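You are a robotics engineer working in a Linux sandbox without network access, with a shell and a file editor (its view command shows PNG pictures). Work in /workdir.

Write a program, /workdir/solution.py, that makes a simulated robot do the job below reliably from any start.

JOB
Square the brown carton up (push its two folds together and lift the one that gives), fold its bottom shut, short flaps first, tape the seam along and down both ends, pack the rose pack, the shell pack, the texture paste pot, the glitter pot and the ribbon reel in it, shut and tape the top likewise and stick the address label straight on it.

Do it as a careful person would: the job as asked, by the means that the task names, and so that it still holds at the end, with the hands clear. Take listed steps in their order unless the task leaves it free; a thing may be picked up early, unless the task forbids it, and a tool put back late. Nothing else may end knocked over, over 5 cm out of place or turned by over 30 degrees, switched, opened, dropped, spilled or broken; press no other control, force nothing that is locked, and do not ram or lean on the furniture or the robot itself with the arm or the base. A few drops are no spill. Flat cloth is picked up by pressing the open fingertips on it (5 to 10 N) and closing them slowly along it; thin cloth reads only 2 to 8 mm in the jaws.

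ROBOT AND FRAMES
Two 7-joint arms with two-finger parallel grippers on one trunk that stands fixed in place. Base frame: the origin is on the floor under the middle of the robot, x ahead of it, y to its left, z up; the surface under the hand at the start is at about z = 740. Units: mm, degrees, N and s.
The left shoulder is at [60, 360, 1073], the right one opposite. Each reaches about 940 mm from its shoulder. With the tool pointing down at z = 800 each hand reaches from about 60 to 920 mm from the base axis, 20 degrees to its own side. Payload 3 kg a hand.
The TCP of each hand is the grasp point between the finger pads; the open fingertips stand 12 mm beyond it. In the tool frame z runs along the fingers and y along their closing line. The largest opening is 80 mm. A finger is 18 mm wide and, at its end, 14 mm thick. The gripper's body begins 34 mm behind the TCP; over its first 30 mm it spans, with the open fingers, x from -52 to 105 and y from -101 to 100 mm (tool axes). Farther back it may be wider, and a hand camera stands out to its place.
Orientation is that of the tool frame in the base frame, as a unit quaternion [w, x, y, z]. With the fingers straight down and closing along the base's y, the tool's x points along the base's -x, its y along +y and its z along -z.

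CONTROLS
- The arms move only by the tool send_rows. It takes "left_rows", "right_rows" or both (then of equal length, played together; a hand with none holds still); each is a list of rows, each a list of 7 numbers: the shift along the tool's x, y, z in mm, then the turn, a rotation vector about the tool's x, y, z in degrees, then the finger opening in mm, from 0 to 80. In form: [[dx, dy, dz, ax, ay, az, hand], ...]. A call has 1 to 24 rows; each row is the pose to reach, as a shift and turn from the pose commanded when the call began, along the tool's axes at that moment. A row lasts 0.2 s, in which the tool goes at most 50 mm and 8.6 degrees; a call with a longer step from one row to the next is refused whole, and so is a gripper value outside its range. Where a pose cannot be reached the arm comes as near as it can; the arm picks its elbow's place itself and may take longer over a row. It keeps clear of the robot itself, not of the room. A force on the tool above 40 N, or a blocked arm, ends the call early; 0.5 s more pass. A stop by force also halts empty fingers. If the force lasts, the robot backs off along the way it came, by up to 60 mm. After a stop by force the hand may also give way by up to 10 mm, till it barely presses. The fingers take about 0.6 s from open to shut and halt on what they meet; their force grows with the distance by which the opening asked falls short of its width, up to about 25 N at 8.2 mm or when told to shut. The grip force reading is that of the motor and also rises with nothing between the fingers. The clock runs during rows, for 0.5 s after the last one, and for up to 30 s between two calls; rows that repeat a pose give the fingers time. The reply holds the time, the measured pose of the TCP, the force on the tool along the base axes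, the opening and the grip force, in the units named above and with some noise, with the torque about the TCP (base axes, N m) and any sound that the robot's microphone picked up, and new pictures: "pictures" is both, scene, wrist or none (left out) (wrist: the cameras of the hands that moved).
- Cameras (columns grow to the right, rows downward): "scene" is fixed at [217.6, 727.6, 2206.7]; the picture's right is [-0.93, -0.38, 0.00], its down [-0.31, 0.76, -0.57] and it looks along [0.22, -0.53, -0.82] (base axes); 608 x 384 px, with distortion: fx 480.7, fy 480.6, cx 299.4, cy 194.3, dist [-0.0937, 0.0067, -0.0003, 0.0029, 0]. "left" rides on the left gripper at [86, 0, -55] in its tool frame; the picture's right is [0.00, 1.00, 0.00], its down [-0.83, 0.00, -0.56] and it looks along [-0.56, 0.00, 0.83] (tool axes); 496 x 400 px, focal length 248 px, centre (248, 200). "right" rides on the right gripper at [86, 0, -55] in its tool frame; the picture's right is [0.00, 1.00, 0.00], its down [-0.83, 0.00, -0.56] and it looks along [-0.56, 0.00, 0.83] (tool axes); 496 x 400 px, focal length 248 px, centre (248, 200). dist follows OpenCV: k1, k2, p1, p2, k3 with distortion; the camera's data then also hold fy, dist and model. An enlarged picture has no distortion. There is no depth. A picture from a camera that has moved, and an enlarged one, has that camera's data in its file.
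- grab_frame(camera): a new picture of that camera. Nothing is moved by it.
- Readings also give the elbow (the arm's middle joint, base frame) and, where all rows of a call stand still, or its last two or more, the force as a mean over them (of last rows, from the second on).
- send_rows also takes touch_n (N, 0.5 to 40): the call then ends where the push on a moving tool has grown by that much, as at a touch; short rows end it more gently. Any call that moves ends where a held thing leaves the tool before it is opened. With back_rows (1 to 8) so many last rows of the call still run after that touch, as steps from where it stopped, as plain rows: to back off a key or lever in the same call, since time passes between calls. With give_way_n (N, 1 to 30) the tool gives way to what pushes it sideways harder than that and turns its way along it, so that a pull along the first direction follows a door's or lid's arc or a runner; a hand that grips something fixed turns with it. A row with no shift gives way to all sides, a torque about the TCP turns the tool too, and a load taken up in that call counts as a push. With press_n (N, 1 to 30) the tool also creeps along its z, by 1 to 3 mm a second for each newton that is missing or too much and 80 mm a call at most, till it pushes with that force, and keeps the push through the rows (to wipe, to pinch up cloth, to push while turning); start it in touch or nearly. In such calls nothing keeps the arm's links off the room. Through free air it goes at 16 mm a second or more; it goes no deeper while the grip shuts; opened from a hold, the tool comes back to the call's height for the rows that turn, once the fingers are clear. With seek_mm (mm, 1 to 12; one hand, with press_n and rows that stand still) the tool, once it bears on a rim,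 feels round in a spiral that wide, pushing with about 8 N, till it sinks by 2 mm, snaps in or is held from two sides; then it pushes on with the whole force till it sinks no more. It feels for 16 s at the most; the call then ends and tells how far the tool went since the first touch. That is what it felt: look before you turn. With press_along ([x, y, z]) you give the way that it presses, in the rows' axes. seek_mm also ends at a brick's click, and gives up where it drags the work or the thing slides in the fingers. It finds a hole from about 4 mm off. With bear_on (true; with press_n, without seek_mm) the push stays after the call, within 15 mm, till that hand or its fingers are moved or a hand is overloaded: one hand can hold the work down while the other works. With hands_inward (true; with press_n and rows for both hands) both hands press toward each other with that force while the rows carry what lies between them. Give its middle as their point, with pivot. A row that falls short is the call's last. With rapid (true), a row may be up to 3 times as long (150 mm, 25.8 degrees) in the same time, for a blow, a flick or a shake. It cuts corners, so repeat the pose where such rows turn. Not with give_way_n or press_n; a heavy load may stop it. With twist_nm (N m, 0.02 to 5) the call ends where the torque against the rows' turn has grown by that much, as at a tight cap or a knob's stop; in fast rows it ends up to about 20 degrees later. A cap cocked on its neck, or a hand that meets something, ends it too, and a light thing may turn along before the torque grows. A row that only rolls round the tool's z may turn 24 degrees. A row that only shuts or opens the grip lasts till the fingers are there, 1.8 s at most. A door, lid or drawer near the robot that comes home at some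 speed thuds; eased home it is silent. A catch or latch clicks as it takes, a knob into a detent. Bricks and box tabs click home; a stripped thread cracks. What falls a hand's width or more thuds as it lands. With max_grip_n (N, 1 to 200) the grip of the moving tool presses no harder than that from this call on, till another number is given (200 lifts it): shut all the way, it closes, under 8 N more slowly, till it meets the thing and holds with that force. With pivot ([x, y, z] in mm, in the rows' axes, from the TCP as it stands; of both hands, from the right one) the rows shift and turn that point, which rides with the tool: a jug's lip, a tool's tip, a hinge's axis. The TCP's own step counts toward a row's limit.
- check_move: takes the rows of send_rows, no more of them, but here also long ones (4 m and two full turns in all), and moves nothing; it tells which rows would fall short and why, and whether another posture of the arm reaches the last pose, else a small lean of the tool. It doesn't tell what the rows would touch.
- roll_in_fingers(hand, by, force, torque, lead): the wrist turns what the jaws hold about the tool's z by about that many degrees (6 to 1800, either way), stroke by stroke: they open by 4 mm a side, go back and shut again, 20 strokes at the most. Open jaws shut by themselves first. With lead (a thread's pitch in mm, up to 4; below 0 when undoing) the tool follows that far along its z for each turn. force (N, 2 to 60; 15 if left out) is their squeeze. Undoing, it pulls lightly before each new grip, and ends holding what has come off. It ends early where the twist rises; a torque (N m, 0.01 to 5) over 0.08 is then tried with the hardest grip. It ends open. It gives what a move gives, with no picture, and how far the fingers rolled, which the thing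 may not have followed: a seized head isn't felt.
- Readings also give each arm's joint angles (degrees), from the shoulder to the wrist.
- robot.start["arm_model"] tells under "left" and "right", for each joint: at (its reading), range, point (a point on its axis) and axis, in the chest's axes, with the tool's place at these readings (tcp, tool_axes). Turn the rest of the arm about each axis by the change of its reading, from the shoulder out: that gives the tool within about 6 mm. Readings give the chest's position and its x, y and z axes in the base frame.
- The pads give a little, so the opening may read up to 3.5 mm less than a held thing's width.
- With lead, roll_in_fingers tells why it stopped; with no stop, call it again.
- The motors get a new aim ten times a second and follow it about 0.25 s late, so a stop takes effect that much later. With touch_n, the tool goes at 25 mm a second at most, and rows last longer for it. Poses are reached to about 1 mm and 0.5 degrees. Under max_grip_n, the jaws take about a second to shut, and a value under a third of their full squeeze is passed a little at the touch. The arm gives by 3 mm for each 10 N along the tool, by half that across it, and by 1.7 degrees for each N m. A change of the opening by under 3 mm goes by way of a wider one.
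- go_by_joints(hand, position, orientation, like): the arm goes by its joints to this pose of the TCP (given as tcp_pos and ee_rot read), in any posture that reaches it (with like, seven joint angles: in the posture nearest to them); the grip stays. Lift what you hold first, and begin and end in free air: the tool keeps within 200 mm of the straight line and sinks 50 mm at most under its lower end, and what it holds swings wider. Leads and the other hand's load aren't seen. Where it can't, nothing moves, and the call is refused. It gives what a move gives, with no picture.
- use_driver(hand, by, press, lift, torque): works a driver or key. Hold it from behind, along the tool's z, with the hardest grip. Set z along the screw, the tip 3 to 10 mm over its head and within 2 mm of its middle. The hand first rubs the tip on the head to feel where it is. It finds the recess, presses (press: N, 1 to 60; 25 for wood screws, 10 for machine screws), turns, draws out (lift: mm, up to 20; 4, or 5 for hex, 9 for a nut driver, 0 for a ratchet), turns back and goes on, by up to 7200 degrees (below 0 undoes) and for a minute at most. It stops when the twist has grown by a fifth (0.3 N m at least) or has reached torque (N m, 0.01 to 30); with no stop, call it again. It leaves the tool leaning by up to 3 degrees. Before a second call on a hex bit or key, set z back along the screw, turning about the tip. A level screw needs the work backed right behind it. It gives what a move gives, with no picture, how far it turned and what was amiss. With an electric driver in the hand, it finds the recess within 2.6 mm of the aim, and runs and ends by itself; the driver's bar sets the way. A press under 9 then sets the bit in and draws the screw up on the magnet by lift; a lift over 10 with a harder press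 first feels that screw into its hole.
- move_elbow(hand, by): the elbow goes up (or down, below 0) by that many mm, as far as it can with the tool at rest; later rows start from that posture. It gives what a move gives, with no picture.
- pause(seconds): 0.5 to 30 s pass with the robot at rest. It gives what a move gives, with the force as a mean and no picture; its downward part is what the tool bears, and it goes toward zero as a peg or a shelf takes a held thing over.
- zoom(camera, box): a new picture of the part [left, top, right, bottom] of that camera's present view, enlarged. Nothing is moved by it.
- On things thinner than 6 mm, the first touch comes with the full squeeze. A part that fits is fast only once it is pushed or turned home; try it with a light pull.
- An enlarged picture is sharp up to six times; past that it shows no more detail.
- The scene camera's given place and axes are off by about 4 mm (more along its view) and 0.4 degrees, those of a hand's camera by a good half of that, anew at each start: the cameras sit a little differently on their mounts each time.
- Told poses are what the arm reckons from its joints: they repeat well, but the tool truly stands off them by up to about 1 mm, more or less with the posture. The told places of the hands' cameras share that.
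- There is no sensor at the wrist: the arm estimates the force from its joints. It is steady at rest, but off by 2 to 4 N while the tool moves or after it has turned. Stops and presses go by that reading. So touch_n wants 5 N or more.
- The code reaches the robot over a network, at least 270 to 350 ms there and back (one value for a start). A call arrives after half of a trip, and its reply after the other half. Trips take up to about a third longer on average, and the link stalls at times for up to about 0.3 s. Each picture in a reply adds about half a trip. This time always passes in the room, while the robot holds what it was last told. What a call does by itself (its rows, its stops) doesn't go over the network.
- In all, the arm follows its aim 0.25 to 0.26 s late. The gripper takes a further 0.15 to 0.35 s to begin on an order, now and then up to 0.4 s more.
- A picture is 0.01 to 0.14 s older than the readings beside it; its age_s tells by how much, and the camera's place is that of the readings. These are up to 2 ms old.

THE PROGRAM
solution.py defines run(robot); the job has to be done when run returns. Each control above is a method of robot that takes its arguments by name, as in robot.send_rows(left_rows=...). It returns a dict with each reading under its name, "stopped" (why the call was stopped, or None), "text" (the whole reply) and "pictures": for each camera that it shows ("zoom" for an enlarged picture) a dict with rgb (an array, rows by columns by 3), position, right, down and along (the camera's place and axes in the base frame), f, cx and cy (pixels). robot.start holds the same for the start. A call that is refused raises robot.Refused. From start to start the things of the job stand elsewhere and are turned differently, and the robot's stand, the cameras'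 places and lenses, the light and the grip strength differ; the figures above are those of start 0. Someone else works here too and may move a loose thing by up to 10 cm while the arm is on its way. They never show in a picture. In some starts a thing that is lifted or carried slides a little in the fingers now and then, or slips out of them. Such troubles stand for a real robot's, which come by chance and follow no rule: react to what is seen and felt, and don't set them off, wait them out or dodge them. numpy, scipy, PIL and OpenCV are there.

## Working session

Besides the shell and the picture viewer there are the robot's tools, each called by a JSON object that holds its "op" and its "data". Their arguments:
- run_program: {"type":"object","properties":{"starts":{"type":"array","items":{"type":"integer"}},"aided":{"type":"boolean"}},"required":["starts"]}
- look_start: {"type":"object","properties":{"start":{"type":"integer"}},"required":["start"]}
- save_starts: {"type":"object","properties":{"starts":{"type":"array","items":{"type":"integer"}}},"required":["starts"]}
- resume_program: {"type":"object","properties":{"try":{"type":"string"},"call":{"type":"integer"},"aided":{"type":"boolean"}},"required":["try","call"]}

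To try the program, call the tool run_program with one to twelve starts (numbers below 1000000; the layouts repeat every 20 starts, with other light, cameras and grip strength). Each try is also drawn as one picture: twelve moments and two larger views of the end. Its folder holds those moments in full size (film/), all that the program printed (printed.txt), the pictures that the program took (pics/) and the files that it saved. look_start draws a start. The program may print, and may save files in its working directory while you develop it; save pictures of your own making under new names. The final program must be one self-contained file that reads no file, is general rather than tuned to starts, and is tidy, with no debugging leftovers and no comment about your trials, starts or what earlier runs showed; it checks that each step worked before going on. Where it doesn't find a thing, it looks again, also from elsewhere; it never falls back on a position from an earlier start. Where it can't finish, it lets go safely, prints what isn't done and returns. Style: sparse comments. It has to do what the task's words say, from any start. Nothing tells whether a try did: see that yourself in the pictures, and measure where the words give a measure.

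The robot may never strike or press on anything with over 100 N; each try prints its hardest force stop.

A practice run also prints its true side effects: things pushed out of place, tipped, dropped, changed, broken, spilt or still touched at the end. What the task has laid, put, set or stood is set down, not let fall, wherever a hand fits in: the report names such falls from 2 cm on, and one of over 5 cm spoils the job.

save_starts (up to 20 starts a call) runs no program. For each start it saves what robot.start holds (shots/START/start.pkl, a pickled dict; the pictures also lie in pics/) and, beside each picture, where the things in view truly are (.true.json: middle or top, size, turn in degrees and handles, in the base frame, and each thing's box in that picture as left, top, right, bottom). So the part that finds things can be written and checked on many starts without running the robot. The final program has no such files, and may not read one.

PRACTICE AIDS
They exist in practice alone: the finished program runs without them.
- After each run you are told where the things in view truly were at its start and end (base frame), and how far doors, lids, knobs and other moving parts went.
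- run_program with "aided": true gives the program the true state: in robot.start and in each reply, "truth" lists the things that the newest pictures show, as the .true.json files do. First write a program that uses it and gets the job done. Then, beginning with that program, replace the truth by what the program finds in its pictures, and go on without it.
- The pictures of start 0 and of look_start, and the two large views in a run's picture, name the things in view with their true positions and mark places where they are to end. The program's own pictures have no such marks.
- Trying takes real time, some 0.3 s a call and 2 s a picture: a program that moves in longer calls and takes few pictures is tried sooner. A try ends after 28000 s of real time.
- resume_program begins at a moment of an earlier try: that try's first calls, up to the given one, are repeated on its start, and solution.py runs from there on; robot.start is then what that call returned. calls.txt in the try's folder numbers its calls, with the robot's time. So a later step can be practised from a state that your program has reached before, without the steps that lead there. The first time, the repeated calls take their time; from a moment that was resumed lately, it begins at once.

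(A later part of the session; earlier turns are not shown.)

```bash
cd /workdir && ls && wc -l src/*.py && cat src/core.py && cat src/kin.py && cat src/main.py
```

```text
__pycache__
ed.py
end.sh
last.sh
lay.py
lg.sh
mk.sh
mock.py
mont.py
off.py
offv.py
packmock.py
pics
pv.sh
runs
shots
solution.py
src
src_old
st.sh
start0
sum.sh
sv
tails.py
tools.py
v.sh
w
  172 src/core.py
  122 src/dbg.py
  726 src/job.py
   61 src/kin.py
   11 src/main.py
  364 src/see.py
   69 src/spy.py
 1525 total
"""Squares, folds, tapes, packs, seals and labels a carton with two arms."""
import re
from contextlib import suppress

import cv2
import numpy as np
from scipy.ndimage import gaussian_filter1d
from scipy.spatial.transform import Rotation as Rot
from scipy.stats import siegelslopes

X, Y, Z = np.eye(3)
HANDS = ('left', 'right')
GIVE = 0.55  # mm a newton by which a pressing hand stays short of its aim


def vec(*a):
    return np.array(a, float)


def unit(v):
    v = np.asarray(v, float)
    return v / np.linalg.norm(v)


def turn(axis, deg):
    return Rot.from_rotvec(unit(axis) * np.radians(deg)).as_matrix()


def rotvec(R):
    return np.degrees(Rot.from_matrix(R).as_rotvec())


def tool(z, x):
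    """Tool axes with the fingers along z and the camera's side toward x."""
    z = unit(z)
    x = unit(np.asarray(x, float) - z * np.dot(x, z))
    return np.column_stack([x, np.cross(z, x), z])


def quat(R):
    q = Rot.from_matrix(R).as_quat()
    return [float(q[3]), float(q[0]), float(q[1]), float(q[2])]


DOWN = tool(-Z, -X)


class Stuck(Exception):
    """A step cannot be finished."""


class Short(Stuck):
    """An arm has not quite reached its pose."""


class Missed(Stuck):
    """A thing was not where it had been seen."""


class Slipped(Stuck):
    """A held thing has left the fingers."""


class Arms:
    """Moves of the two hands, given in the base frame."""

    def __init__(self, robot):
        self.robot = robot
        self.last = robot.start
        self.aim = {h: self.pose(h) for h in HANDS}
        self.chain = {h: Chain(robot.start, h) for h in HANDS}
        self.grip = {h: 80.0 if self.width(h) > 78 else self.width(h) for h in HANDS}
        self.taken_at = {}

    def pose(self, h):
        w, x, y, z = self.last[h + '_ee_rot']
        return np.array(self.last[h + '_tcp_pos'], float), Rot.from_quat([x, y, z, w]).as_matrix()

    def pos(self, h):
        return self.pose(h)[0]

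    def force(self, h):
        return np.array(self.last.get(h + '_mean force', self.last[h + '_force']), float)

    def width(self, h):
        return float(self.last[h + '_grip_width'])

    def joints(self, h):
        return np.array(self.last[h + '_joint angles'], float)

    def heard(self, sound):
        return bool(re.search('heard.*' + sound, self.last['text']))

    def check_hold(self):
        if self.taken_at and 'left the tool' in (self.last['stopped'] or ''):
            self.taken_at.clear()
            raise Slipped('a thing slipped out of the fingers')

    def play(self, tracks, jolts=0, **opts):
        """Plays one (position, axes, opening) a row, going on after so many force stops. Tells whether a touch ended it."""
        for a in range(0, len(next(iter(tracks.values()))), 24):
            rows = {}
            for h, track in tracks.items():
                p0, R0 = self.aim[h]
                rows[h + '_rows'] = [[*map(float, R0.T @ (p - p0)), *map(float, rotvec(R0.T @ R)), float(g)]
                                     for p, R, g in track[a:a + 24]]
            self.last = self.robot.send_rows(**rows, **opts)
            why, short = self.last['stopped'] or '', 'out of reach' in self.last['text']
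            for h, track in tracks.items():
                p, R, self.grip[h] = track[a:a + 24][-1]
                self.aim[h] = self.pose(h) if why or short else (p, R)
            self.check_hold()
            if 'as was asked' in why:
                return True
            if 'left the tool' in why or 'limit' in why and jolts > 0:
                done = a + int(re.search(r'row (\d+)', why).group(1)) - 1
                return self.play(self.rows({h: track[done:] for h, track in tracks.items()}, 25, 20), jolts - 1, **opts)
            if why or short:
                raise Stuck(why) if why else Short('a pose is out of reach')
        return False

    def rows(self, ways, speed, spin):
        now = {h: (*self.aim[h], self.grip[h]) for h in ways}
        tracks = {h: [] for h in ways}
        for k in range(len(next(iter(ways.values())))):
            nxt = {}
            for h, way in ways.items():
                w = tuple(way[k]) + (None,) * (3 - len(way[k]))
                nxt[h] = tuple(a if b is None else np.asarray(b, float) for a, b in zip(now[h], w))
            n = 1
            for h in ways:
                n = max(n, int(np.ceil(np.linalg.norm(nxt[h][0] - now[h][0]) / (0.2 * speed) - 1e-6)),
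                        int(np.ceil(np.linalg.norm(rotvec(now[h][1].T @ nxt[h][1])) / (0.2 * spin) - 1e-6)))
            for h in ways:
                (p0, R0, _), (p1, R1, g) = now[h], nxt[h]
                r = Rot.from_matrix(R0.T @ R1).as_rotvec()
                tracks[h] += [(p0 + (p1 - p0) * i / n, R0 @ Rot.from_rotvec(r * i / n).as_matrix(), float(g))
                              for i in range(1, n + 1)]
            now = nxt
        return tracks

    def path(self, ways, speed=200.0, spin=40.0, hold=0, **opts):
        """ways: hand -> waypoints (position, axes, opening; None keeps it), passed at the same moments."""
        tracks = {h: track + track[-1:] * hold for h, track in self.rows(ways, speed, spin).items()}
        return self.play(tracks, 2 if speed <= 60 else 0, **opts)

    def move(self, h, p=None, R=None, grip=None, **opts):
        return self.path({h: [(p, R, grip)]}, **opts)

    def bear(self, h, newtons):
        """Presses straight down, and keeps that push while the other hand works."""
        p, R = self.aim[h]
        self.move(h, hold=7, press_n=newtons, press_along=[*map(float, -R[2])], bear_on=True)
        self.aim[h] = vec(p[0], p[1], self.pos(h)[2] - GIVE * newtons), R

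    def jump(self, h, p, R, like):
        self.last = self.robot.go_by_joints(hand=h, position=[*map(float, p)], orientation=quat(R), like=[*map(float, like)])
        self.aim[h] = self.pose(h)
        self.check_hold()
        if self.last['stopped']:
            raise Stuck(self.last['stopped'])

    def ready(self, h, poses):
        """Goes to the first of these poses, in free air, in a posture that serves for all of them."""
        q, best = self.chain[h].follow(poses)
        _, spare = self.chain[h].follow([self.pose(h)] + list(poses), self.joints(h)[None])
        high = min(self.pos(h)[2], poses[0][0][2]) > TABLE + 260
        if spare < np.clip(best - 2, 0, 20 if high else 10):
            with suppress(self.robot.Refused):
                return self.jump(h, *poses[0][:2], q)
        self.move(h, *poses[0][:2], speed=240, hold=2)
        self.aim[h] = self.pose(h)


class Chain:
    """Kinematics of one arm in the base frame, for many postures at once."""

    def __init__(self, start, hand):
        m = start['arm_model'][hand]
        C, c = np.array(start['chest axes'], float).T, np.array(start['chest position'], float)
        self.at = np.array(m['at'], float)
        self.lo, self.hi = np.array(m['range'], float).T
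        self.points = np.array(m['point'], float) @ C.T + c
        self.axes = np.array([unit(C @ np.array(a)) for a in m['axis']])
        self.skews = np.array([np.cross(np.eye(3), a) for a in self.axes])
        self.tcp = C @ np.array(m['tcp'], float) + c
        self.R = Rot.from_matrix(C @ np.array(m['tool_axes'], float).T).as_matrix()
        self.seeds = np.array([[15 - s, 25, s, 115, w, 55, r]
                               for s in (-50, 0, 50) for w in (-80, 0, 80) for r in (-150, -45, 60)], float)

    def forward(self, q):
        a = np.radians(q - self.at)[:, :, None, None]
        turns = np.eye(3) + np.sin(a) * self.skews + (1 - np.cos(a)) * (self.skews @ self.skews)
        R, t = np.tile(np.eye(3), (len(q), 1, 1)), 0.0
        points, axes = np.zeros((2, len(q), 7, 3))
        for i in range(7):
            points[:, i], axes[:, i] = R @ self.points[i] + t, R @ self.axes[i]
            R = R @ turns[:, i]
            t = points[:, i] - R @ self.points[i]
        return R @ self.tcp + t, R @ self.R, points, axes

    def inverse(self, p, R, q, rounds):
        """The postures reached from q, and how many degrees each has to spare (below 0: not reached)."""
        mid, half = (self.lo + self.hi) / 2, (self.hi - self.lo) / 2
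        for k in range(rounds + 1):
            p1, R1, points, axes = self.forward(q)
            err = np.c_[(p - p1) / 300, Rot.from_matrix(R @ R1.transpose(0, 2, 1)).as_rotvec()]
            size = np.linalg.norm(err, axis=1)
            if k == rounds:
                break
            Jt = np.concatenate([np.cross(axes, p1[:, None] - points) / 300, axes], axis=2)
            J = Jt.transpose(0, 2, 1)
            Ji = Jt @ np.linalg.inv(J @ Jt + 2e-3 * np.eye(6))
            dq = Ji @ (err * np.minimum(1, 0.6 / (size[:, None] + 1e-9)))[..., None]
            if k < rounds - 3:
                strain = ((q - mid) / half) ** 5 + q * vec(0, 0, 0.002, 0, 0, 0, 0)
                dq -= 0.4 * (np.eye(7) - Ji @ J) @ strain[..., None]
            q = np.clip(q + np.degrees(np.clip(dq[..., 0], -0.6, 0.6)), self.lo, self.hi)
        spare = np.minimum(np.minimum(q - self.lo, self.hi - q).min(axis=1), (q[:, 3] - 28) / 2)
        return q, np.where(size < 0.006, spare, -1 - 100 * size)

    def follow(self, poses, seeds=None):
        """The best first posture for passing through poses, and the least it has to spare on the way."""
        first, spare = self.inverse(*poses[0][:2], self.seeds if seeds is None else seeds, 25)
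        q = first
        for (p0, R0, *_), (p1, R1, *_) in zip(poses, poses[1:]):
            r = Rot.from_matrix(R0.T @ R1).as_rotvec()
            n = int(max(np.linalg.norm(p1 - p0) / 80, np.linalg.norm(r) / 0.3)) + 1
            for i in range(1, n + 1):
                q, s = self.inverse(p0 + (p1 - p0) * i / n, R0 @ Rot.from_rotvec(r * i / n).as_matrix(), q, 7)
                spare = np.minimum(spare, s)
        k = np.argmax(np.minimum(spare, 25) - 0.05 * np.abs(first[:, 2]))
        return first[k], spare[k]

def run(robot):
    packer = Packer(robot)
    steps = packer.steps()
    for k, (_, step, *args) in enumerate(steps):
        try:
            step(*args)
        except (Stuck, robot.Refused) as why:
            print('Stopped: %s. Not done: %s.' % (why, ', '.join(name for name, *_ in steps[k:])))
            break
    packer.clear_hands()
```

```bash
cd /workdir && cat src/job.py | head -400
```

```text
FLAP, CARD = 71.0, 3.5
HALF_LONG, HALF_WIDE = 101.75, 71.75
LONG_HINGE, SHORT_HINGE = 50.7, 46.7
ON_FLAPS, ON_BOTTOM = LONG_HINGE + FLAP, LONG_HINGE + CARD / 2
FLAT = field(-172, 172, -121, 121)
TABLE_TOP = Place((0, 0), 0, TABLE), (2000, 2000), 0
GUN_HIGH = vec(560, -420, 1100), turn(Z, 10) @ DOWN
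SIDE = {'left': 1, 'right': -1}
OTHER = {'left': 'right', 'right': 'left'}
LABEL, LABEL_HEIGHT = 'address label', 75
GENTLE, FIRM = 19, 200

# Where the fingertips go along the carton, the hand's lean there, the thing's slant, and the grip's depth and offset.
BERTHS = {'rose pack': (-56, 10, 32, 8, 30), 'shell pack': (52, 7, 42, 8, 27), 'texture paste pot': (55, 10, 0, 12, 0),
          'glitter pot': (-56, 10, 0, 12, 0), 'ribbon reel': (-4, -7, 0, 10, 0)}


def touch(point, side, tilt, opening=0):
    """The fingertips' lowest edge at point, the camera toward side and the hand leaning that way."""
    t = np.radians(tilt)
    R = tool(-Z * np.cos(t) - side * np.sin(t), side)
    return point - R @ vec(9 * np.sign(tilt), 0, 12), R, opening


def nip(sheet, a, z, pitch, opening=None):
    """The fingertips above and below a level sheet, pointing along it, down by pitch and a little to the left."""
    R = tool(sheet.a * cos(pitch) - Z * sin(pitch), sheet.b) @ turn(Y, 9)
    return sheet.at(a, 0, z) - 12 * R[:, 2], R, opening


def clamp(h, axle, deg, half):
    """The open fingertips against a side of the carton, half its width from axle, and turned by deg about it."""
    inward = -SIDE[h] * axle.b
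    R = turn(axle.b, deg) @ tool(inward * cos(27) - Z * sin(27), Z)
    return axle.mid - inward * half - R @ vec(9, 0, 12), R, 50


def sin(deg):
    return np.sin(np.radians(deg))


def cos(deg):
    return np.cos(np.radians(deg))


def hand_points(p, R, opening):
    """Points on the outside of a hand in that pose."""
    blocks = (((-9, 9), opening / 2 + 14, (12,)), ((-11, 11), opening / 2 + 26, (-7,)), ((-52,), 22, (-44, -79)),
              ((73, 105), 25, (-41,)), ((-45, 0, 45), 35, (-110, -160, -220)), *(((-19, 19), y, (-34, -105)) for y in range(21, 102, 20)))
    wrist_knob = [(x, y, -142) for x in (-20, 20) for y in (-60, -80, -100)]
    return p + np.array([(x, s * y, z) for xs, y, zs in blocks for x in xs for z in zs for s in (-1, 1)] + wrist_knob) @ R.T


def clearance(points, blocks):
    """The least distance of the points from upright blocks (top face, half sides, rounding)."""
    least = np.inf
    for top, half, rounding in blocks:
        d = points - top.mid
        out = np.abs(d @ np.c_[top.a, top.b]) - half
        aside = np.linalg.norm(np.maximum(out, 0), axis=1) + np.minimum(out.max(axis=1), 0) - rounding
        least = min(least, np.maximum(aside, d[:, 2]).min())
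    return least


class Packer(Arms):
    def __init__(self, robot):
        super().__init__(robot)
        self.lens = {h: np.zeros(3) for h in HANDS}
        self.wood = {h: None for h in HANDS}
        self.things, self.packed, self.gun_home = {}, [], None

    def picture(self, h):
        return self.robot.grab_frame(camera=h)['pictures'][h]

    def shot(self, h):
        return Shot(self.picture(h), self.width(h), self.lens[h], self.wood[h])

    def rise(self, h, z):
        p = self.pos(h)
        if p[2] < z - 5:
            with suppress(Short):
                self.move(h, vec(p[0], p[1], z))

    def park(self, h):
        p = vec(410, 360 if h == 'left' else -520, 1120)
        if np.linalg.norm(self.pos(h) - p) > 20:
            self.rise(h, 1060)
            self.ready(h, [(p, DOWN)])

    def peer(self, h, eye):
        """A shot straight down from eye, or aslant from nearer by where the arm is too short."""
        for lean, back in ((24, 0), (14, 55), (4, 115), (-6, 185)):
            R = turn(Y, lean) @ DOWN
            p = eye - back * X - R @ LENS
            if self.chain[h].follow([(p, R)])[1] > 8:
                break
        self.rise(h, min(p[2], 1060))
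        self.grip[h] = 80
        self.ready(h, [(p, R)])
        if self.width(h) < 78:
            self.move(h, grip=80)
        return self.shot(h)

    def search(self, what, find, y):
        for x, aside in ((580, 0), (470, -90), (680, -90), (680, 70), (470, 70)):
            found = find(self.peer('right', vec(x, y + aside, 1220)))
            if found:
                return found
        raise Stuck('the %s is not to be seen' % what)

    def survey(self):
        pics = {h: [self.robot.start['pictures'][h]] for h in HANDS}
        self.path({'left': [(vec(420, 130, 1230), DOWN, 80)], 'right': [(vec(290, -330, 1230), DOWN, 80)]})
        pics['right'].append(self.picture('right'))
        self.move('right', vec(420, -400, 1230))
        shots = []
        for h in HANDS:
            pics[h].append(self.picture(h))
            offset = lens_offset(pics[h])
            self.lens[h] = self.lens[h] if offset is None else offset
            shots.append(Shot(pics[h][-1], 80, self.lens[h]))
            self.wood[h] = shots[-1].wood
        self.box = find_flat(shots[1]) or self.search('flat carton', find_flat, -280)
        self.gun = find_gun(shots[1]) or self.search('tape gun', find_gun, -540)
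        self.bench = Bench(shots, find_front(Shot(pics['right'][1], 80, self.lens['right'])), self.box)
        self.note_things(shots[0])
        self.station = self.choose_station()

    def choose_station(self):
        spots = self.bench.spots(112, 540)
        room = self.bench.clear(spots, 13, field(-105, 140, -75, 75) + field(-101, 101, -175, 175))
        hand = np.vstack([hand_points(*clamp('left', Place((x, 0), deg, TABLE + z), tip, 88))
                          for x, deg, z, tip in ((0, 0, 118, 50), (-24, 0, 103, -58), (0, 12, 76, 32))])
        blocks = self.blocks()
        room = np.minimum(room, [2.5 * clearance(hand + vec(*spot, 0), blocks) for spot in spots])
        mid = spots[np.argmax(np.minimum(room, 25) - 0.1 * np.linalg.norm((spots - (552, -190)) * (1.5, 1), axis=1))]
        return Place(mid, np.interp(mid[0], (550, 620), (13, 9)), TABLE)

    def see_flat(self):
        self.park('left')
        for dx, height, within in ((0, 400, 130), (-80, 480, 300), (60, 480, 300)):
            flat = find_flat(self.peer('right', self.box.at(z=height) + dx * X), self.box.mid, within)
            if flat:
                self.box = flat
                return flat
        raise Stuck('the flat carton is not to be seen')

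    def see_box(self, sides, ends=None, size=(206, 152, 14), h='right'):
        """Finds the carton from above; sides and ends are the heights of its outline."""
        for height, within in ((240, 110), (240, 110), (330, 200), (240, 110), (240, 110)):
            self.view = self.peer(h, self.box.at(z=sides + height))
            box = find_box(self.view, self.box, within, size, sides, ends or (sides, sides))
            last, self.box = self.box, box or self.box
            if last.near(box, 35):
                return box
        raise Stuck('the carton does not look as it should')

    def choose_bed(self):
        """Where both hands fit beside the flat carton's folds, with its bottom flaps toward the robot."""
        need = FLAT + field(-292, -172, -24, 24) + field(-250, -172, -105, 105) + field(172, 245, -20, 20)
        spots, best = self.bench.spots(82, 450), (-np.inf,)
        for deg in range(-100, -79, 5):
            worth = (np.minimum(self.bench.clear(spots, deg, need), 28) - 0.4 * abs(deg + 90)
                     - 0.06 * np.linalg.norm(spots - (530, -290), axis=1))
            best = max(best, (worth.max(), deg, np.argmax(worth)))
        return Place(spots[best[2]], best[1], TABLE)

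    def slide_flat(self):
        goal, spots = self.choose_bed(), self.bench.spots(82, 450)
        for _ in range(7):
            flat = self.see_flat()
            by = wrap(goal.deg - flat.deg)
            if abs(by) < 4 and np.linalg.norm(goal.mid - flat.mid) < 12:
                return
            by, parts = np.clip(by + 3 * np.sign(by), -110, 110), np.linspace(0.2, 1, 5)
            room = np.min([self.bench.clear(mids, deg, FLAT) for t in parts for mids, deg in (
                (flat.mid[:2] + (spots - flat.mid[:2]) * t, flat.deg + 0.1 * by * t), (spots, flat.deg + by * (0.1 + 0.8 * t)),
                (spots + (goal.mid[:2] - spots) * t, flat.deg + by * (0.9 + 0.1 * t)))], axis=0)
            via = spots[np.argmax(np.minimum(room, 25) - 0.03 * np.linalg.norm(spots - (flat.mid + goal.mid)[:2] / 2, axis=1))]

            def on(mid, part, z):
                return touch(Place(mid, flat.deg + by * part, TABLE).at(15, 0, z), heading(180 + by * (part - 0.5)), 0, 80)

            self.ready('right', [on(flat.mid, 0, 90), on(flat.mid, 0, 8), on(via, 0.5, 8), on(goal.mid, 1, 8)])
            self.move('right', *on(flat.mid, 0, 20))
            self.move('right', *on(flat.mid, 0, -2), touch_n=7)
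            z = self.pos('right')[2] - TABLE - 12 - 2
            self.path({'right': [on(flat.mid, 0, z), on(via, 0.1, z), on(via, 0.9, z), on(goal.mid, 1, z)]}, speed=80, spin=25)
            self.move('right', *on(goal.mid, 1, 60))
        raise Stuck('the flat carton does not slide into place')

    def pry(self, flat, first):
        """Pushes the folds together, lifts the right one and bends the carton so far over that it springs back square."""
        def stop(tilt, z, back=0):
            return touch(flat.at(-177 - back - 18 * cos(tilt), 0, z), -flat.a, tilt, 24)

        def swing(deg):
            return 140 * (flat.a * cos(deg) + Z * sin(deg))

        def hook(deg, a, z=0):
            opening = np.interp(deg, (48, 77), (70, 40))
            return flat.at(20 + a, 0, 7.7 + z) + swing(deg) - R @ vec(0, np.sign(R[:, 1] @ flat.a) * opening / 2, 12), R, opening

        R = tool(-Z * cos(12) - flat.a * sin(12), -flat.b)
        degs = [first] + [deg for deg in (4, 12, 28, 45, 62, 77) if deg > first]
        squeezes, tilts = np.interp(degs, (4, 12, 25, 45, 77), (20.5, 18.5, 11.5, 5.5, 3)), np.interp(degs, (28, 72), (2, 26))
        tilt = 2 + 0.45 * first
        self.ready('right', [hook(first, 22, 100), hook(first, 22), hook(130, 0)])
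        self.ready('left', [stop(tilt, 110 + first), stop(tilt, 0), stop(26, 0)])
        self.path({'left': [stop(tilt, 60), stop(tilt, 10)], 'right': [hook(first, 22, 50), hook(first, 22)]}, speed=100)
        self.move('left', *stop(tilt, -6), touch_n=7, speed=12)
        floor = self.pos('left')[2] - stop(tilt, 0)[0][2] + 0.6
        self.move('left', *stop(tilt, floor))
        for deg, squeeze, tilt in zip(degs, squeezes, tilts):
            self.path({'right': [hook(deg, -squeeze)], 'left': [stop(tilt, floor + 2 * (deg > 45))]}, speed=25, hold=1)
            if deg == 0 and self.force('right') @ flat.a < 10:
                raise Missed
        if not self.move('right', self.aim['right'][0] - swing(77) / 7, touch_n=12, speed=12):
            raise Missed
        hub = self.pos('right') - swing(77)
        self.move('right', hub + swing(78) * 0.945, hold=1)
        self.path({'left': [stop(26, 80, 5), stop(26, 140, 110)]}, speed=120)
        self.path({'right': [(hub + swing(deg) * np.interp(deg, (92, 134), (0.945, 0.975)),) for deg in range(88, 138, 7)]},
                  speed=35, hold=8)
        self.path({'right': [(hub + swing(deg) + Z * 2,) for deg in (130, 120, 110, 100, 90)]}, speed=60)

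    def see_sleeve(self):
        self.park('left')
        for height in (390, 390, 480, 390, 390):
            opened, flat = find_sleeve(self.peer('right', self.box.at(-70, 0, height)), self.box)
            last, self.box = self.box, flat or self.box
            if last.near(flat, 35):
                return opened
        raise Stuck('the carton does not look as it should')

    def square(self):
        bed, opened = self.box, 0
        for _ in range(5):
            with suppress(Stuck):
                self.pry(self.box, max(opened - 13, 0))
            self.move('right', self.aim['right'][0] + 25 * self.box.a + 60 * Z, speed=60)
            opened = self.see_sleeve()
            if opened == 90:
                self.box = self.box.place(-70)
                return
            if opened < 10 and not bed.near(self.box, 30):
                self.slide_flat()
        raise Stuck('the carton does not square up')

    def tip_over(self, start, end, half, first, lift):
        """Clamps the carton between both hands at start and sets it down at end, a quarter turn away from the robot."""
        def pose(h, t, z, deg, gap):
            return clamp(h, Place(start.mid + (end.mid - start.mid) * t, start.deg + (end.deg - start.deg) * t, z), deg, half + gap)

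        def both(*ways, **opts):
            return self.path({h: [pose(h, *w) for w in ways] for h in HANDS}, **opts)

        def course(h, deg):
            ways = [(0, 1070, 0, 70), (0, low, deg, 15), *[(t, TABLE + lift, deg + 90 * t, 0) for t in (0, 1)], (1, down, deg + 90, 15)]
            return [pose(h, *w) for w in ways]

        def ease(deg):
            room = min(clearance(hand_points(*w), self.blocks() + [TABLE_TOP]) for w in course('left', deg))
            return min(self.chain['left'].follow(course('left', deg))[1], 10) + 0.3 * min(room, 10)

        low, down = start.mid[2], end.mid[2]
        first = max((first + d for d in (0, -3, 3, -6, 6, -10, -15)), key=ease)
        last = first + 90
        for h in HANDS[::-1]:
            self.ready(h, course(h, first))
        both((0, low + 50, first, 35), (0, low, first, 15), speed=150)
        both((0, low, first, -3.5), speed=25, hold=2)
        both(*[(t, TABLE + lift, first + 90 * t, -3.5) for t in np.linspace(0, 1, 7)], (1, down + 10, last, -3.5), speed=100, spin=25)
        both((1, down, last, -3.5), speed=25, hold=1)
        both((1, down, last, 15), (1, down + 60, last / 2, 45), (1, 1060, 0, 70), speed=150)
        self.park('left')

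    def stand_up(self):
        box = self.box
        self.box = Place((max(box.mid[0], self.bench.front + 95), box.mid[1]), box.deg, TABLE)
        self.tip_over(box.place(-4, -20, 98.5, 90), self.box.place(0, 25, ON_FLAPS + 20, 90), 103.5, -30, 190)
        self.carry(2 * ON_FLAPS)

    def carry(self, height):
        """Takes the open carton to the station by a long flap."""
        goal = self.station
        for _ in range(4):
            box = self.see_box(height, (height - 4,) * 2)
            by = wrap(goal.deg - box.deg - 25, 180) + 25
            if abs(by) < 5 and np.linalg.norm(box.mid - goal.mid) < 14:
                self.box = Place(box.mid, goal.deg - by, TABLE)
                self.box.skew = box.skew
                return

            def pinch(t, z, opening=None):
                now = Place(box.mid + (goal.mid - box.mid) * t, goal.deg - by * (1 - t), TABLE)
                return now.at(0, -HALF_WIDE, height - 15 + z), tool(-Z, -now.a), opening

            self.ready('right', [pinch(0, 70), pinch(0, 0), pinch(0.5, 0), pinch(1, 0)])
            self.move('right', *pinch(0, 0, 60), speed=100)
            self.move('right', grip=0, hold=2)
            if self.width('right') > 1:
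                self.path({'right': [pinch(t, 30) for t in np.linspace(0, 1, 5)] + [pinch(1, 0)]}, speed=100)
            self.move('right', grip=40, hold=2)
            self.box = goal
        raise Stuck('the carton does not stay in its place')

    def fold(self, level):
        """Folds the upper flaps of the carton, whose middle is at level, and leaves the left hand pressing them shut."""
        rim = level + ON_FLAPS
        for end in (1, -1):
            box = self.box
            hinge = heading(box.deg + 90 + box.skew)
            inward = -end * np.cross(hinge, Z)

            def edge(deg, z):
                return touch(box.at(end * HALF_LONG, 0, level + SHORT_HINGE + FLAP * cos(deg) + 1.75 * sin(deg) + z)
                             - 35 * hinge + inward * (FLAP * sin(deg) - 5), -hinge, 0)

            self.grip['right'] = 0
            self.ready('right', [edge(0, 45), edge(90, 0)])
            self.move('right', *edge(0, 8), hold=2)
            self.move('right', *edge(0, -4.5), speed=25, hold=1)
            self.path({'right': [edge(deg, z) for deg, z in ((8, -4.5), (16, -4), (30, -2), (45, -1.5), (60, -1), (75, -1), (90, -1), (108, -1))]}, speed=50, hold=1)
            self.path({'right': [edge(80, 3), edge(60, 3), edge(45, 3), edge(45, 70)]}, speed=150)
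            self.see_box(rim, (rim - 4 if end > 0 else level + SHORT_HINGE, level + SHORT_HINGE))
        box = self.box

        def pin(z):
            return touch(box.at(0, 34, level + SHORT_HINGE + 1.75 + z), box.b, 15, 80)

        def push(h, deg, gap=0):
            return self.outside(h, level, deg, gap)

        self.ready('right', [(push('right', 0, 60)[0] + 130 * Z, push('right', 0)[1]), push('right', 0), push('right', 90)])
        self.move('right', *push('right', 0, 50))
        self.ready('left', [pin(115), pin(0), push('left', 0, 30), push('left', 85), self.press(level, -72, 0, 0, 40)])
        self.move('left', *pin(50))
        self.move('left', *pin(-10), speed=60, hold=1)
        self.path({'right': [push('right', deg) for deg in range(-24, 90, 12)]}, speed=50, hold=1)
        self.path({'left': [pin(90), (pin(90)[0] + 110 * box.b, push('left', 0)[1], 0), push('left', 0, 50), push('left', -22)]})
        self.path({'left': [push('left', deg) for deg in range(-11, 90, 11)]}, speed=50, hold=1)
        self.path({'left': [push('left', 60, 3), push('left', 40, 5), self.press(level, -30, 40, 75, 70, 80), self.press(level, -72, 12, 65, 40, 80)]}, speed=120)
        self.path({'left': [self.press(level, -72, 6, 30, 40, 80), self.press(level, -72, 0, 0, 40)]}, speed=50)
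        self.bear('left', 18)
        self.move('right', *push('right', 80, 120))
        self.see_box(level + ON_BOTTOM, size=(201, 145, 2))

    def press(self, level, a, b, z, bearing, opening=60):
        """The left hand on the shut flaps, leaning toward the robot (bearing 0) or the left (90)."""
        return touch(self.box.at(a, b, level + ON_BOTTOM + z), heading(self.box.deg + 180 - bearing), 40, opening)

    def put_back(self, h):
        if h in self.taken_at:
            p, R = self.taken_at[h]
            self.rise(h, 1040)
            self.ready(h, [(vec(p[0], p[1], 1060), R), (p, R)])
            self.move(h, p + 25 * Z, speed=150)
            self.move(h, p - 5 * Z, touch_n=7, speed=15)
            del self.taken_at[h]
            self.move(h, grip=min(self.width(h) + 25, 80), hold=2)
            self.move(h, p + 250 * Z)

    def take_gun(self):
        """Takes the gun by its handle with a finger against the roll, which keeps it from turning in the grip."""
        def handle(a, z, opening=None):
            return self.gun.at(a, -27, 29 + z), tool(-Z, -self.gun.a), opening

        for _ in range(6):
            self.rise('right', 1060)
            self.grip['right'] = 80
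            self.ready('right', [handle(-73, 270), handle(-73, 0)])
            self.move('right', *handle(-73, 150))
            self.gun = find_gun(self.shot('right')) or self.search('tape gun', find_gun, -540)
            if np.linalg.norm(self.pos('right') - handle(-73, 150)[0]) > 20:
                continue
            self.move('right', *handle(-73, 55, 56))
            if self.move('right', *handle(-73, 0), touch_n=12):
                continue
            self.move('right', *handle(-68, 0, 24.5), speed=20, hold=3)
            self.move('right', *handle(-55, 0), speed=15, hold=1)
            self.move('right', grip=0, hold=2, max_grip_n=FIRM)
            if 18 < self.width('right') < 26:
                self.gun_home = self.taken_at['right'] = self.gun_home or handle(-61, 0)[:2]
                self.path({'right': [handle(-55, z) for z in (3, 9, 18, 30, 48, 300)]}, speed=120)
                return
            self.move('right', grip=56, hold=2)
        raise Stuck('the tape gun could not be taken up')

    def tape(self, level):
        for again in range(3):
            if again:
                self.ready('left', [self.press(level, *w) for w in ((-72, 0, 120, 40), (-72, 0, 0, 40), (0, 58, 0, 90))])
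                self.path({'left': [self.press(level, -72, 0, z, 40) for z in (20, 0)]}, speed=80)
                self.bear('left', 18)
            self.use_gun(level)
            self.see_box(level + ON_BOTTOM, size=(201, 145, 2))
            if all(self.see_tape(level, end) for end in (-1, 1)):
                return
```

```bash
cd /workdir && sed -n 400,730p src/job.py
```

```text
                return
            self.park('right')
        raise Stuck('the tape does not stick')

    def see_tape(self, level, end):
        R = touch(Z, end * self.box.a, -10)[1]
        self.ready('right', [(self.box.at(end * 250, 0, 300 + 0.6 * level) - R @ LENS, R)])
        return is_taped(self.shot('right'), self.box.place(z=level + ON_BOTTOM), end)

    def use_gun(self, level):
        rolled = False
        for _ in range(4):
            with suppress(Slipped):
                self.take_gun()
                if not rolled:
                    away = self.roll_tape(level)
                    rolled = True
                    self.move('left', *self.press(level, 0, 100, 130, 90))
                    self.park('left')
                    self.path({'right': away})
                return self.put_back('right')
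        raise Stuck('the tape gun keeps slipping')

    def roll_tape(self, level):
        """Rolls the tape up the far end, along the seam and down the near end, cuts it, and tells the way back."""
        box, droop, out = self.box, 0, 0

        def roller(a, z, lean, b=0):
            head, back = box.a * sin(lean) - Z * cos(lean), box.a * cos(lean) + Z * sin(lean)
            R = tool(box.b * cos(droop) + head * sin(droop), -head)
            return box.at(a, b, level + z) - 166 * head + 32.5 * back - out * box.b, R, 0

        def roll(*ways, speed=50):
            self.path({'right': [roller(*w) for w in ways]}, speed=speed, spin=20, hold=2)
            return self.heard('rip')

        self.path({'right': [GUN_HIGH, roller(125, 255 - level, 30, -100), roller(135, 110, 0, -20)]}, hold=2)
        self.aim['right'] = self.pose('right')
        # At both ends the way lies inside the wall: the gun gives in the grip, and that sets the push.
        depth, steep = (np.interp(self.last['right_grip_force'], (20, 30), span) for span in ((19, 9), (70, 62)))
        for _ in range(4):
            seen = gun_in_hand(self.shot('right'), *self.pose('right'))
            if not seen or seen[0] > 5:
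                # The side of the carton pushes a drooped head straight.
                droop = 0
                roll((60, 110, 0, -175), (60, 25, 0, -175), speed=200)
                roll((60, 25, 0, -101))
                roll((60, 25, 0, -130), (60, 110, 0, -130), (135, 110, 0), speed=120)
                continue
            droop, out = seen
            roll((135, 80, 0), (128, -2, 0), speed=120)
            if roll((115 - depth, -2, 0), (115 - 1.4 * depth, 46, 0), speed=35):
                break
            roll((135, 46, 0), (135, 110, 0), speed=120)
            depth += 5
        else:
            raise Stuck('the tape does not take hold')
        roll((112, 56, 6), (110, 78, 22), (90, 78, 30))
        if not self.move('right', *roller(90, 52, 30), touch_n=7, speed=15):
            raise Stuck('the roller does not meet the flaps')
        self.aim['right'] = self.pose('right')
        top = self.pos('right')[2] - roller(90, 0, 30)[0][2]
        roll((90, top - 3, 30), (50, top - 4, 30))
        self.path({'left': [self.press(level, *w) for w in ((-72, 0, 25, 40), (-50, 55, 25, 65), (0, 58, 25, 90), (0, 58, 8, 90))]}, speed=100)
        self.bear('left', 18)
        roll((50, top - 5, 30), (-99, top - 8, 45), (-106, top - 3, 48), (-116, top - 2, 58), (-123, top - 16, steep))
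        roll((-123, top - 18, steep), (-111, top - 18, steep), (-105, top - 58, steep), speed=25)
        roll((-114, top - 58, 42), (-145, top - 52, 42), (-145, 130, 30), speed=100)
        return [roller(125, 255 - level, 30, -100), GUN_HIGH]

    def turn_over(self):
        box, goal = self.see_box(ON_FLAPS + ON_BOTTOM, size=(201, 145, 2)), self.station
        halfway = goal.place(deg=-12)
        self.tip_over(box.place(-15, 0, ON_FLAPS), halfway.place(z=118.5), 73.5, -30, 185)
        self.box = halfway.place(-33)
        box = self.see_box(207, size=(170, 145, 3))
        self.tip_over(box.place(9, 0, 103.5), goal.place(z=ON_BOTTOM + 24), 73.5, -60, 145)
        self.box = goal
        self.see_box(ON_BOTTOM + ON_FLAPS, (ON_BOTTOM + ON_FLAPS - 4,) * 2)

    def outside(self, h, level, deg, gap=0):
        """The shut fingers on the outside of a long flap that leans inward by deg."""
        side = SIDE[h] * self.box.b
        up, out = Z * cos(deg) - side * sin(deg), Z * sin(deg) + side * cos(deg)
        R = tool(-Z - side, side)
        point = self.box.at(z=level + LONG_HINGE) + side * HALF_WIDE + up * (55 - max(deg, 0) / 9)
        return point + out * (1.75 + gap + 9 * abs(R[:, 0] @ out)) - 12 * R[:, 2], R, 0

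    def spread(self):
        """Bends both long top flaps outward, to let a hand down to the rim."""
        def inside(h, deg, z=0):
            side = SIDE[h] * self.box.b
            return touch(self.box.at(z=ON_BOTTOM + LONG_HINGE + 55 * cos(deg) + 1.75 * sin(deg) + z)
                         + side * (HALF_WIDE + 55 * sin(deg) - 1.75 * cos(deg)), side, 20)

        for h in HANDS[::-1]:
            self.grip[h] = 0
            self.ready(h, [inside(h, 20, 90), inside(h, -14), inside(h, 100)])
        self.path({h: [inside(h, -14, 40), inside(h, -14)] for h in HANDS}, speed=100)
        self.path({h: [inside(h, deg) for deg in (0, 15, 30, 45, 60, 75, 90, 100)] for h in HANDS}, speed=60, hold=1)
        self.path({h: [inside(h, deg, z) for deg, z in ((75, 2), (50, 2), (45, 130))] for h in HANDS}, speed=120)
        self.see_spread()

    def note_things(self, shot, wanted=None):
        """Notes where the label and the goods outside the carton are, and tells which ones the shot shows."""
        found = {name: find_good(shot, name, vec(*shot.eye[:2], TABLE + 6 + GOODS[name][3]), 420, self.box)
                 for name in GOODS if name not in self.packed}
        if wanted in found:
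            found[wanted] = found[wanted] or find_fallen(shot, wanted, self.box)
        found[LABEL] = find_label(shot, vec(*shot.eye[:2], TABLE + LABEL_HEIGHT), 520)
        found = {name: top for name, top in found.items() if top and in_sight(shot, top.mid, self.box)}
        self.things.update(found)
        return found

    def hunt(self, name):
        near = [top.mid for other, top in self.things.items() if other == name or name not in self.things]
        eyes = [vec(self.bench.front + x, y, 1170) for y in (100, 330, -200, -480) for x in (230, 80)]
        for eye in ([np.mean(near, axis=0) + vec(-20, 0, 300)] if near else []) + eyes:
            h = 'left' if eye[1] > -110 else 'right'
            self.park(OTHER[h])
            if name in self.note_things(self.peer(h, eye), name):
                return self.things[name]
        return None

    def find(self, name):
        top = self.hunt(name)
        if not top:
            raise Stuck('the %s is not to be seen' % name)
        return top

    def berth(self, name, z=0):
        a, lean = BERTHS[name][:2]
        R = touch(Z, -np.sign(a) * self.box.a, lean)[1]
        return self.box.at(a, 0, ON_BOTTOM * 2 - 46 * cos(lean) + 19 * abs(sin(lean)) + z) - 12 * R[:, 2], R

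    def blocks(self, but=None):
        """The goods and the label's feeder as obstacles."""
        blocks = []
        for name, place in self.things.items():
            if name == LABEL:
                blocks += [(place, (35, 20), 10), (place.place(38), (50, 50), 10)]
            elif name != but:
                a, b = np.array(GOODS[name][1:3]) / 2
                blocks.append((place, (0, 0), a) if a == b else (place, (a - 5, b - 5), 5))
        return blocks

    def grips(self, name):
        """The ways to grip a thing: the side, lean and sway of the hand, the depth, offset and width, and a cost."""
        (_, length, width, height), (_, lean, hang, depth, offset) = GOODS[name], BERTHS[name]
        if self.things[name].fallen:
            return [(deg, tilt, 0, 14 if hang else width / 2 + 4, 0, across, -tilt / 10) for tilt in (10, -20, -32, -45)
                    for deg, across in ((0, height), (180, height), (90, length), (270, length)) if across < 60]
        if hang:
            return [(deg, lean - tilt, sway, depth, offset, width, abs(sway) - tilt / 2)
                    for deg in (0, 180) for tilt in np.linspace(hang, lean, 4) for sway in (0, -4, 4, -8, 8)]
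        return [(deg, tilt, 0, depth, 0, width, (lean - tilt) / 2) for deg in range(0, 360, 15) for tilt in (lean, -25)]

    def plan_pick(self, name):
        """The hand, the poses and the width for taking a thing so that it hangs as wanted in the carton."""
        top, options = self.things[name], []
        blocks = self.blocks(name) + [(self.box.place(z=150), (92, 120), 10), (self.box.place(z=172), (95, 65), 10), TABLE_TOP]
        for deg, tilt, sway, depth, offset, width, cost in self.grips(name):
            side = heading(top.deg + deg)
            R = turn(side, sway) @ touch(Z, side, tilt)[1]
            p = top.mid - depth * Z - offset * side - 12 * R[:, 2]
            room = clearance(hand_points(p, R, width + 14), blocks)
            options.append((cost - 4 * min(room, 6) - 0.1 * min(room, 20), p, R, width))
        for _, p, R, width in sorted(options, key=lambda o: o[0]):
            for tip in (-15, 10):
                look = touch(Z, heading(azimuth(R[:, 0])), tip)[1]
                poses = [(top.mid + z * Z - 35 * look[:, 0], look) for z in (230, 95)]
                if clearance(hand_points(*poses[1], 80), blocks) < 5:
                    poses[1] = poses[1][0] + 65 * Z, look
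                poses += [(p, R), (p + 230 * Z, R), self.berth(name, 190), self.berth(name)]
                spare, h = max((self.chain[h].follow(poses)[1], h) for h in HANDS)
                if spare > 8:
                    return h, poses, width
        raise Stuck('the %s is out of reach' % name)

    def feel(self, h, name, R):
        """Looks at a thing from close by, touches its top, and tells how far that is from where it was thought to be."""
        top = self.things[name]
        now = find_good(self.shot(h), name, top.mid, 120, self.box)
        if not top.near(now, 14):
            raise Missed
        on_top = now.mid - R @ vec(-9 * np.sign(R[2, 0]), 0, 12)
        self.path({h: [(on_top + 50 * Z, R, 0), (on_top + 6 * Z,)]}, speed=100, hold=1)
        if not self.move(h, on_top - 12 * Z, touch_n=6, speed=10):
            raise Missed
        lower = min(self.pos(h)[2] - on_top[2], 0)
        self.move(h, on_top + 15 * Z, speed=100)
        return now.mid - top.mid + lower * Z

    def take(self, name):
        """Takes a thing up and tells with which hand."""
        top = self.find(name)
        if top.fallen:
            top = self.find(name)
        h, poses, width = self.plan_pick(name)
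        p, R = poses[2]
        self.park(OTHER[h])
        self.grip[h] = 80
        self.ready(h, poses)
        if top.fallen:
            before, opening = p - 70 * R[:, 2], width + 22
        else:
            self.move(h, *poses[1])
            p = p + self.feel(h, name, R)
            before, opening = p + 26 * Z, width + 14
        self.move(h, before, R, opening, speed=100, hold=3)
        if not self.move(h, p, touch_n=10):
            self.move(h, grip=0, hold=2, max_grip_n=GENTLE)
            if abs(self.width(h) + 1.5 - width) < 5 or top.fallen and self.width(h) > 20:
                self.taken_at[h] = p, R
                self.path({h: [(before,), (vec(*before[:2], p[2] + 230),)]}, speed=150)
                return h
            self.move(h, grip=opening, hold=2)
        self.move(h, before)
        raise Missed

    def stow(self, h, name):
        self.move(h, *self.berth(name, 190), speed=150)
        self.move(h, *self.berth(name, 45), speed=100)
        self.move(h, *self.berth(name, -8), touch_n=13 if name.endswith('pot') else 24)
        width = self.width(h)
        del self.taken_at[h]
        self.move(h, grip=width + 9, hold=3)
        self.move(h, *self.berth(name, 190), max_grip_n=FIRM)
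        return width > 20

    def see_spread(self, h='right'):
        self.park(OTHER[h])
        self.see_box(148, (170, 170), (206, 256, 8), h)

    def pack(self, name):
        for _ in range(6):
            h, stowed = 'right', False
            try:
                with suppress(Slipped):
                    h = self.take(name)
                    stowed = self.stow(h, name)
            except Missed:
                continue
            self.see_spread(h)
            if lies_in(self.view, self.box, name) or stowed and not self.hunt(name):
                self.packed.append(name)
                del self.things[name]
                return
        raise Stuck('the %s could not be packed' % name)

    def raise_flaps(self):
        self.see_spread()
        for h in HANDS[::-1]:
            self.grip[h] = 0
            p, R, _ = self.outside(h, ON_BOTTOM, -52, 25)
            aside = p + SIDE[h] * self.box.b * 25
            self.ready(h, [(aside + 150 * Z, R), (p, R), self.outside(h, ON_BOTTOM, 48)])
            self.path({h: [(aside + 20 * Z,), (p,)]}, speed=120)
        self.path({h: [self.outside(h, ON_BOTTOM, deg) for deg in np.linspace(-52, 14, 7)] for h in HANDS}, speed=50, hold=1)
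        self.path({h: [self.outside(h, ON_BOTTOM, -10, 40)] for h in HANDS}, speed=100)
        self.park('left')
        self.see_box(ON_BOTTOM + ON_FLAPS, (ON_BOTTOM + ON_FLAPS - 4,) * 2)

    def peel(self, goal):
        for _ in range(5):
            sheet = self.find(LABEL)
            self.ready('left', [nip(sheet, -70, 200, 35), nip(sheet, -70, 0, 35), nip(sheet, -12, 140, 35),
                                nip(goal, 0, 110, 50), nip(goal, -24, 11, 50)])
            self.move('left', *nip(sheet, -70, 70, 35))
            if not sheet.near(find_label(self.shot('left'), sheet.mid, 130), 10):
                continue
            self.move('left', *nip(sheet, -70, 0, 35, 36), speed=100)
            self.move('left', *nip(sheet, -30, 0, 35), speed=40)
            self.path({'left': [nip(sheet, -28, 7, 35, 20), nip(sheet, -28, 8, 35, 5)]}, speed=20, hold=3)
            self.move('left', grip=0, hold=5, give_way_n=4)
            self.path({'left': [nip(sheet, a, z, 35) for a, z in ((-27, 14), (-24, 24), (-19, 36), (-13, 52))]}, speed=25)
            self.move('left', *nip(sheet, -12, 140, 35), speed=150)
            if not sheet.near(find_label(self.shot('left'), sheet.mid, 130), 10):
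                return
        raise Stuck('the label does not come off its feeder')

    def label(self):
        def dab(a, z, b=0, bearing=-45, tilt=35):
            return touch(goal.at(a, b, z), heading(goal.deg + bearing), tilt)

        goal = self.box.place(-3, 33, 2 * ON_BOTTOM)
        self.peel(goal)
        self.path({'left': [nip(goal, 2, 110, 50), nip(goal, 2, 70, 50)]}, speed=150)
        self.grip['right'] = 0
        self.ready('right', [dab(130, 130), dab(30, 0), dab(-30, 0, 0, -90, 0)])
        self.move('right', *dab(100, 70))
        self.path({'left': [nip(goal, a, z, 50) for a, z in ((2, 59), (-8, 50), (-17, 35), (-22.5, 21), (-24.5, 12.5))]},
                  speed=25, hold=1)
        self.path({'right': [dab(60, 25), dab(28, 8)]}, speed=80)
        self.move('right', *dab(28, -3), speed=15, hold=2)
        self.move('left', *nip(goal, -21, 16, 50, 10), hold=3)
        self.move('left', *nip(goal, -55, 28, 50), speed=20)
        self.path({'left': [nip(goal, -70, 60, 50), nip(goal.place(0, 260), -70, 150, 50)]})
        self.park('left')
        for a, b in ((0, 14), (-30, 14), (-30, -14), (0, -14), (30, -14), (30, 14)):
            self.path({'right': [(self.aim['right'][0] + 14 * Z,), dab(a, 6, b, -90, 0)]}, speed=80, hold=1)
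            self.move('right', *dab(a, -3, b, -90, 0), speed=12, hold=2)
        self.see_box(2 * ON_BOTTOM, size=(201, 145, 2))
        sheet = find_label(self.view, goal.mid, 130)
        if not goal.near(sheet, 30) or abs(wrap(sheet.deg - self.box.deg, 180)) > 5:
            raise Stuck('the label does not lie straight on the carton')

    def clear_hands(self):
        for h in HANDS * 2:
            with suppress(Stuck, self.robot.Refused):
                self.put_back(h)
                self.park(h)

    def steps(self):
        return [('finding the carton and the tape gun', self.survey),
                ('laying the carton ready', self.slide_flat),
                ('squaring it up', self.square),
                ('standing it up', self.stand_up),
                ('folding the bottom', self.fold, ON_FLAPS),
                ('taping the bottom', self.tape, ON_FLAPS),
                ('turning it over', self.turn_over),
                ('opening the top', self.spread),
                *[('packing the ' + name, self.pack, name) for name in GOODS],
                ('raising the top flaps', self.raise_flaps),
                ('folding the top', self.fold, ON_BOTTOM),
                ('taping the top', self.tape, ON_BOTTOM),
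                ('sticking the label on', self.label)]
```

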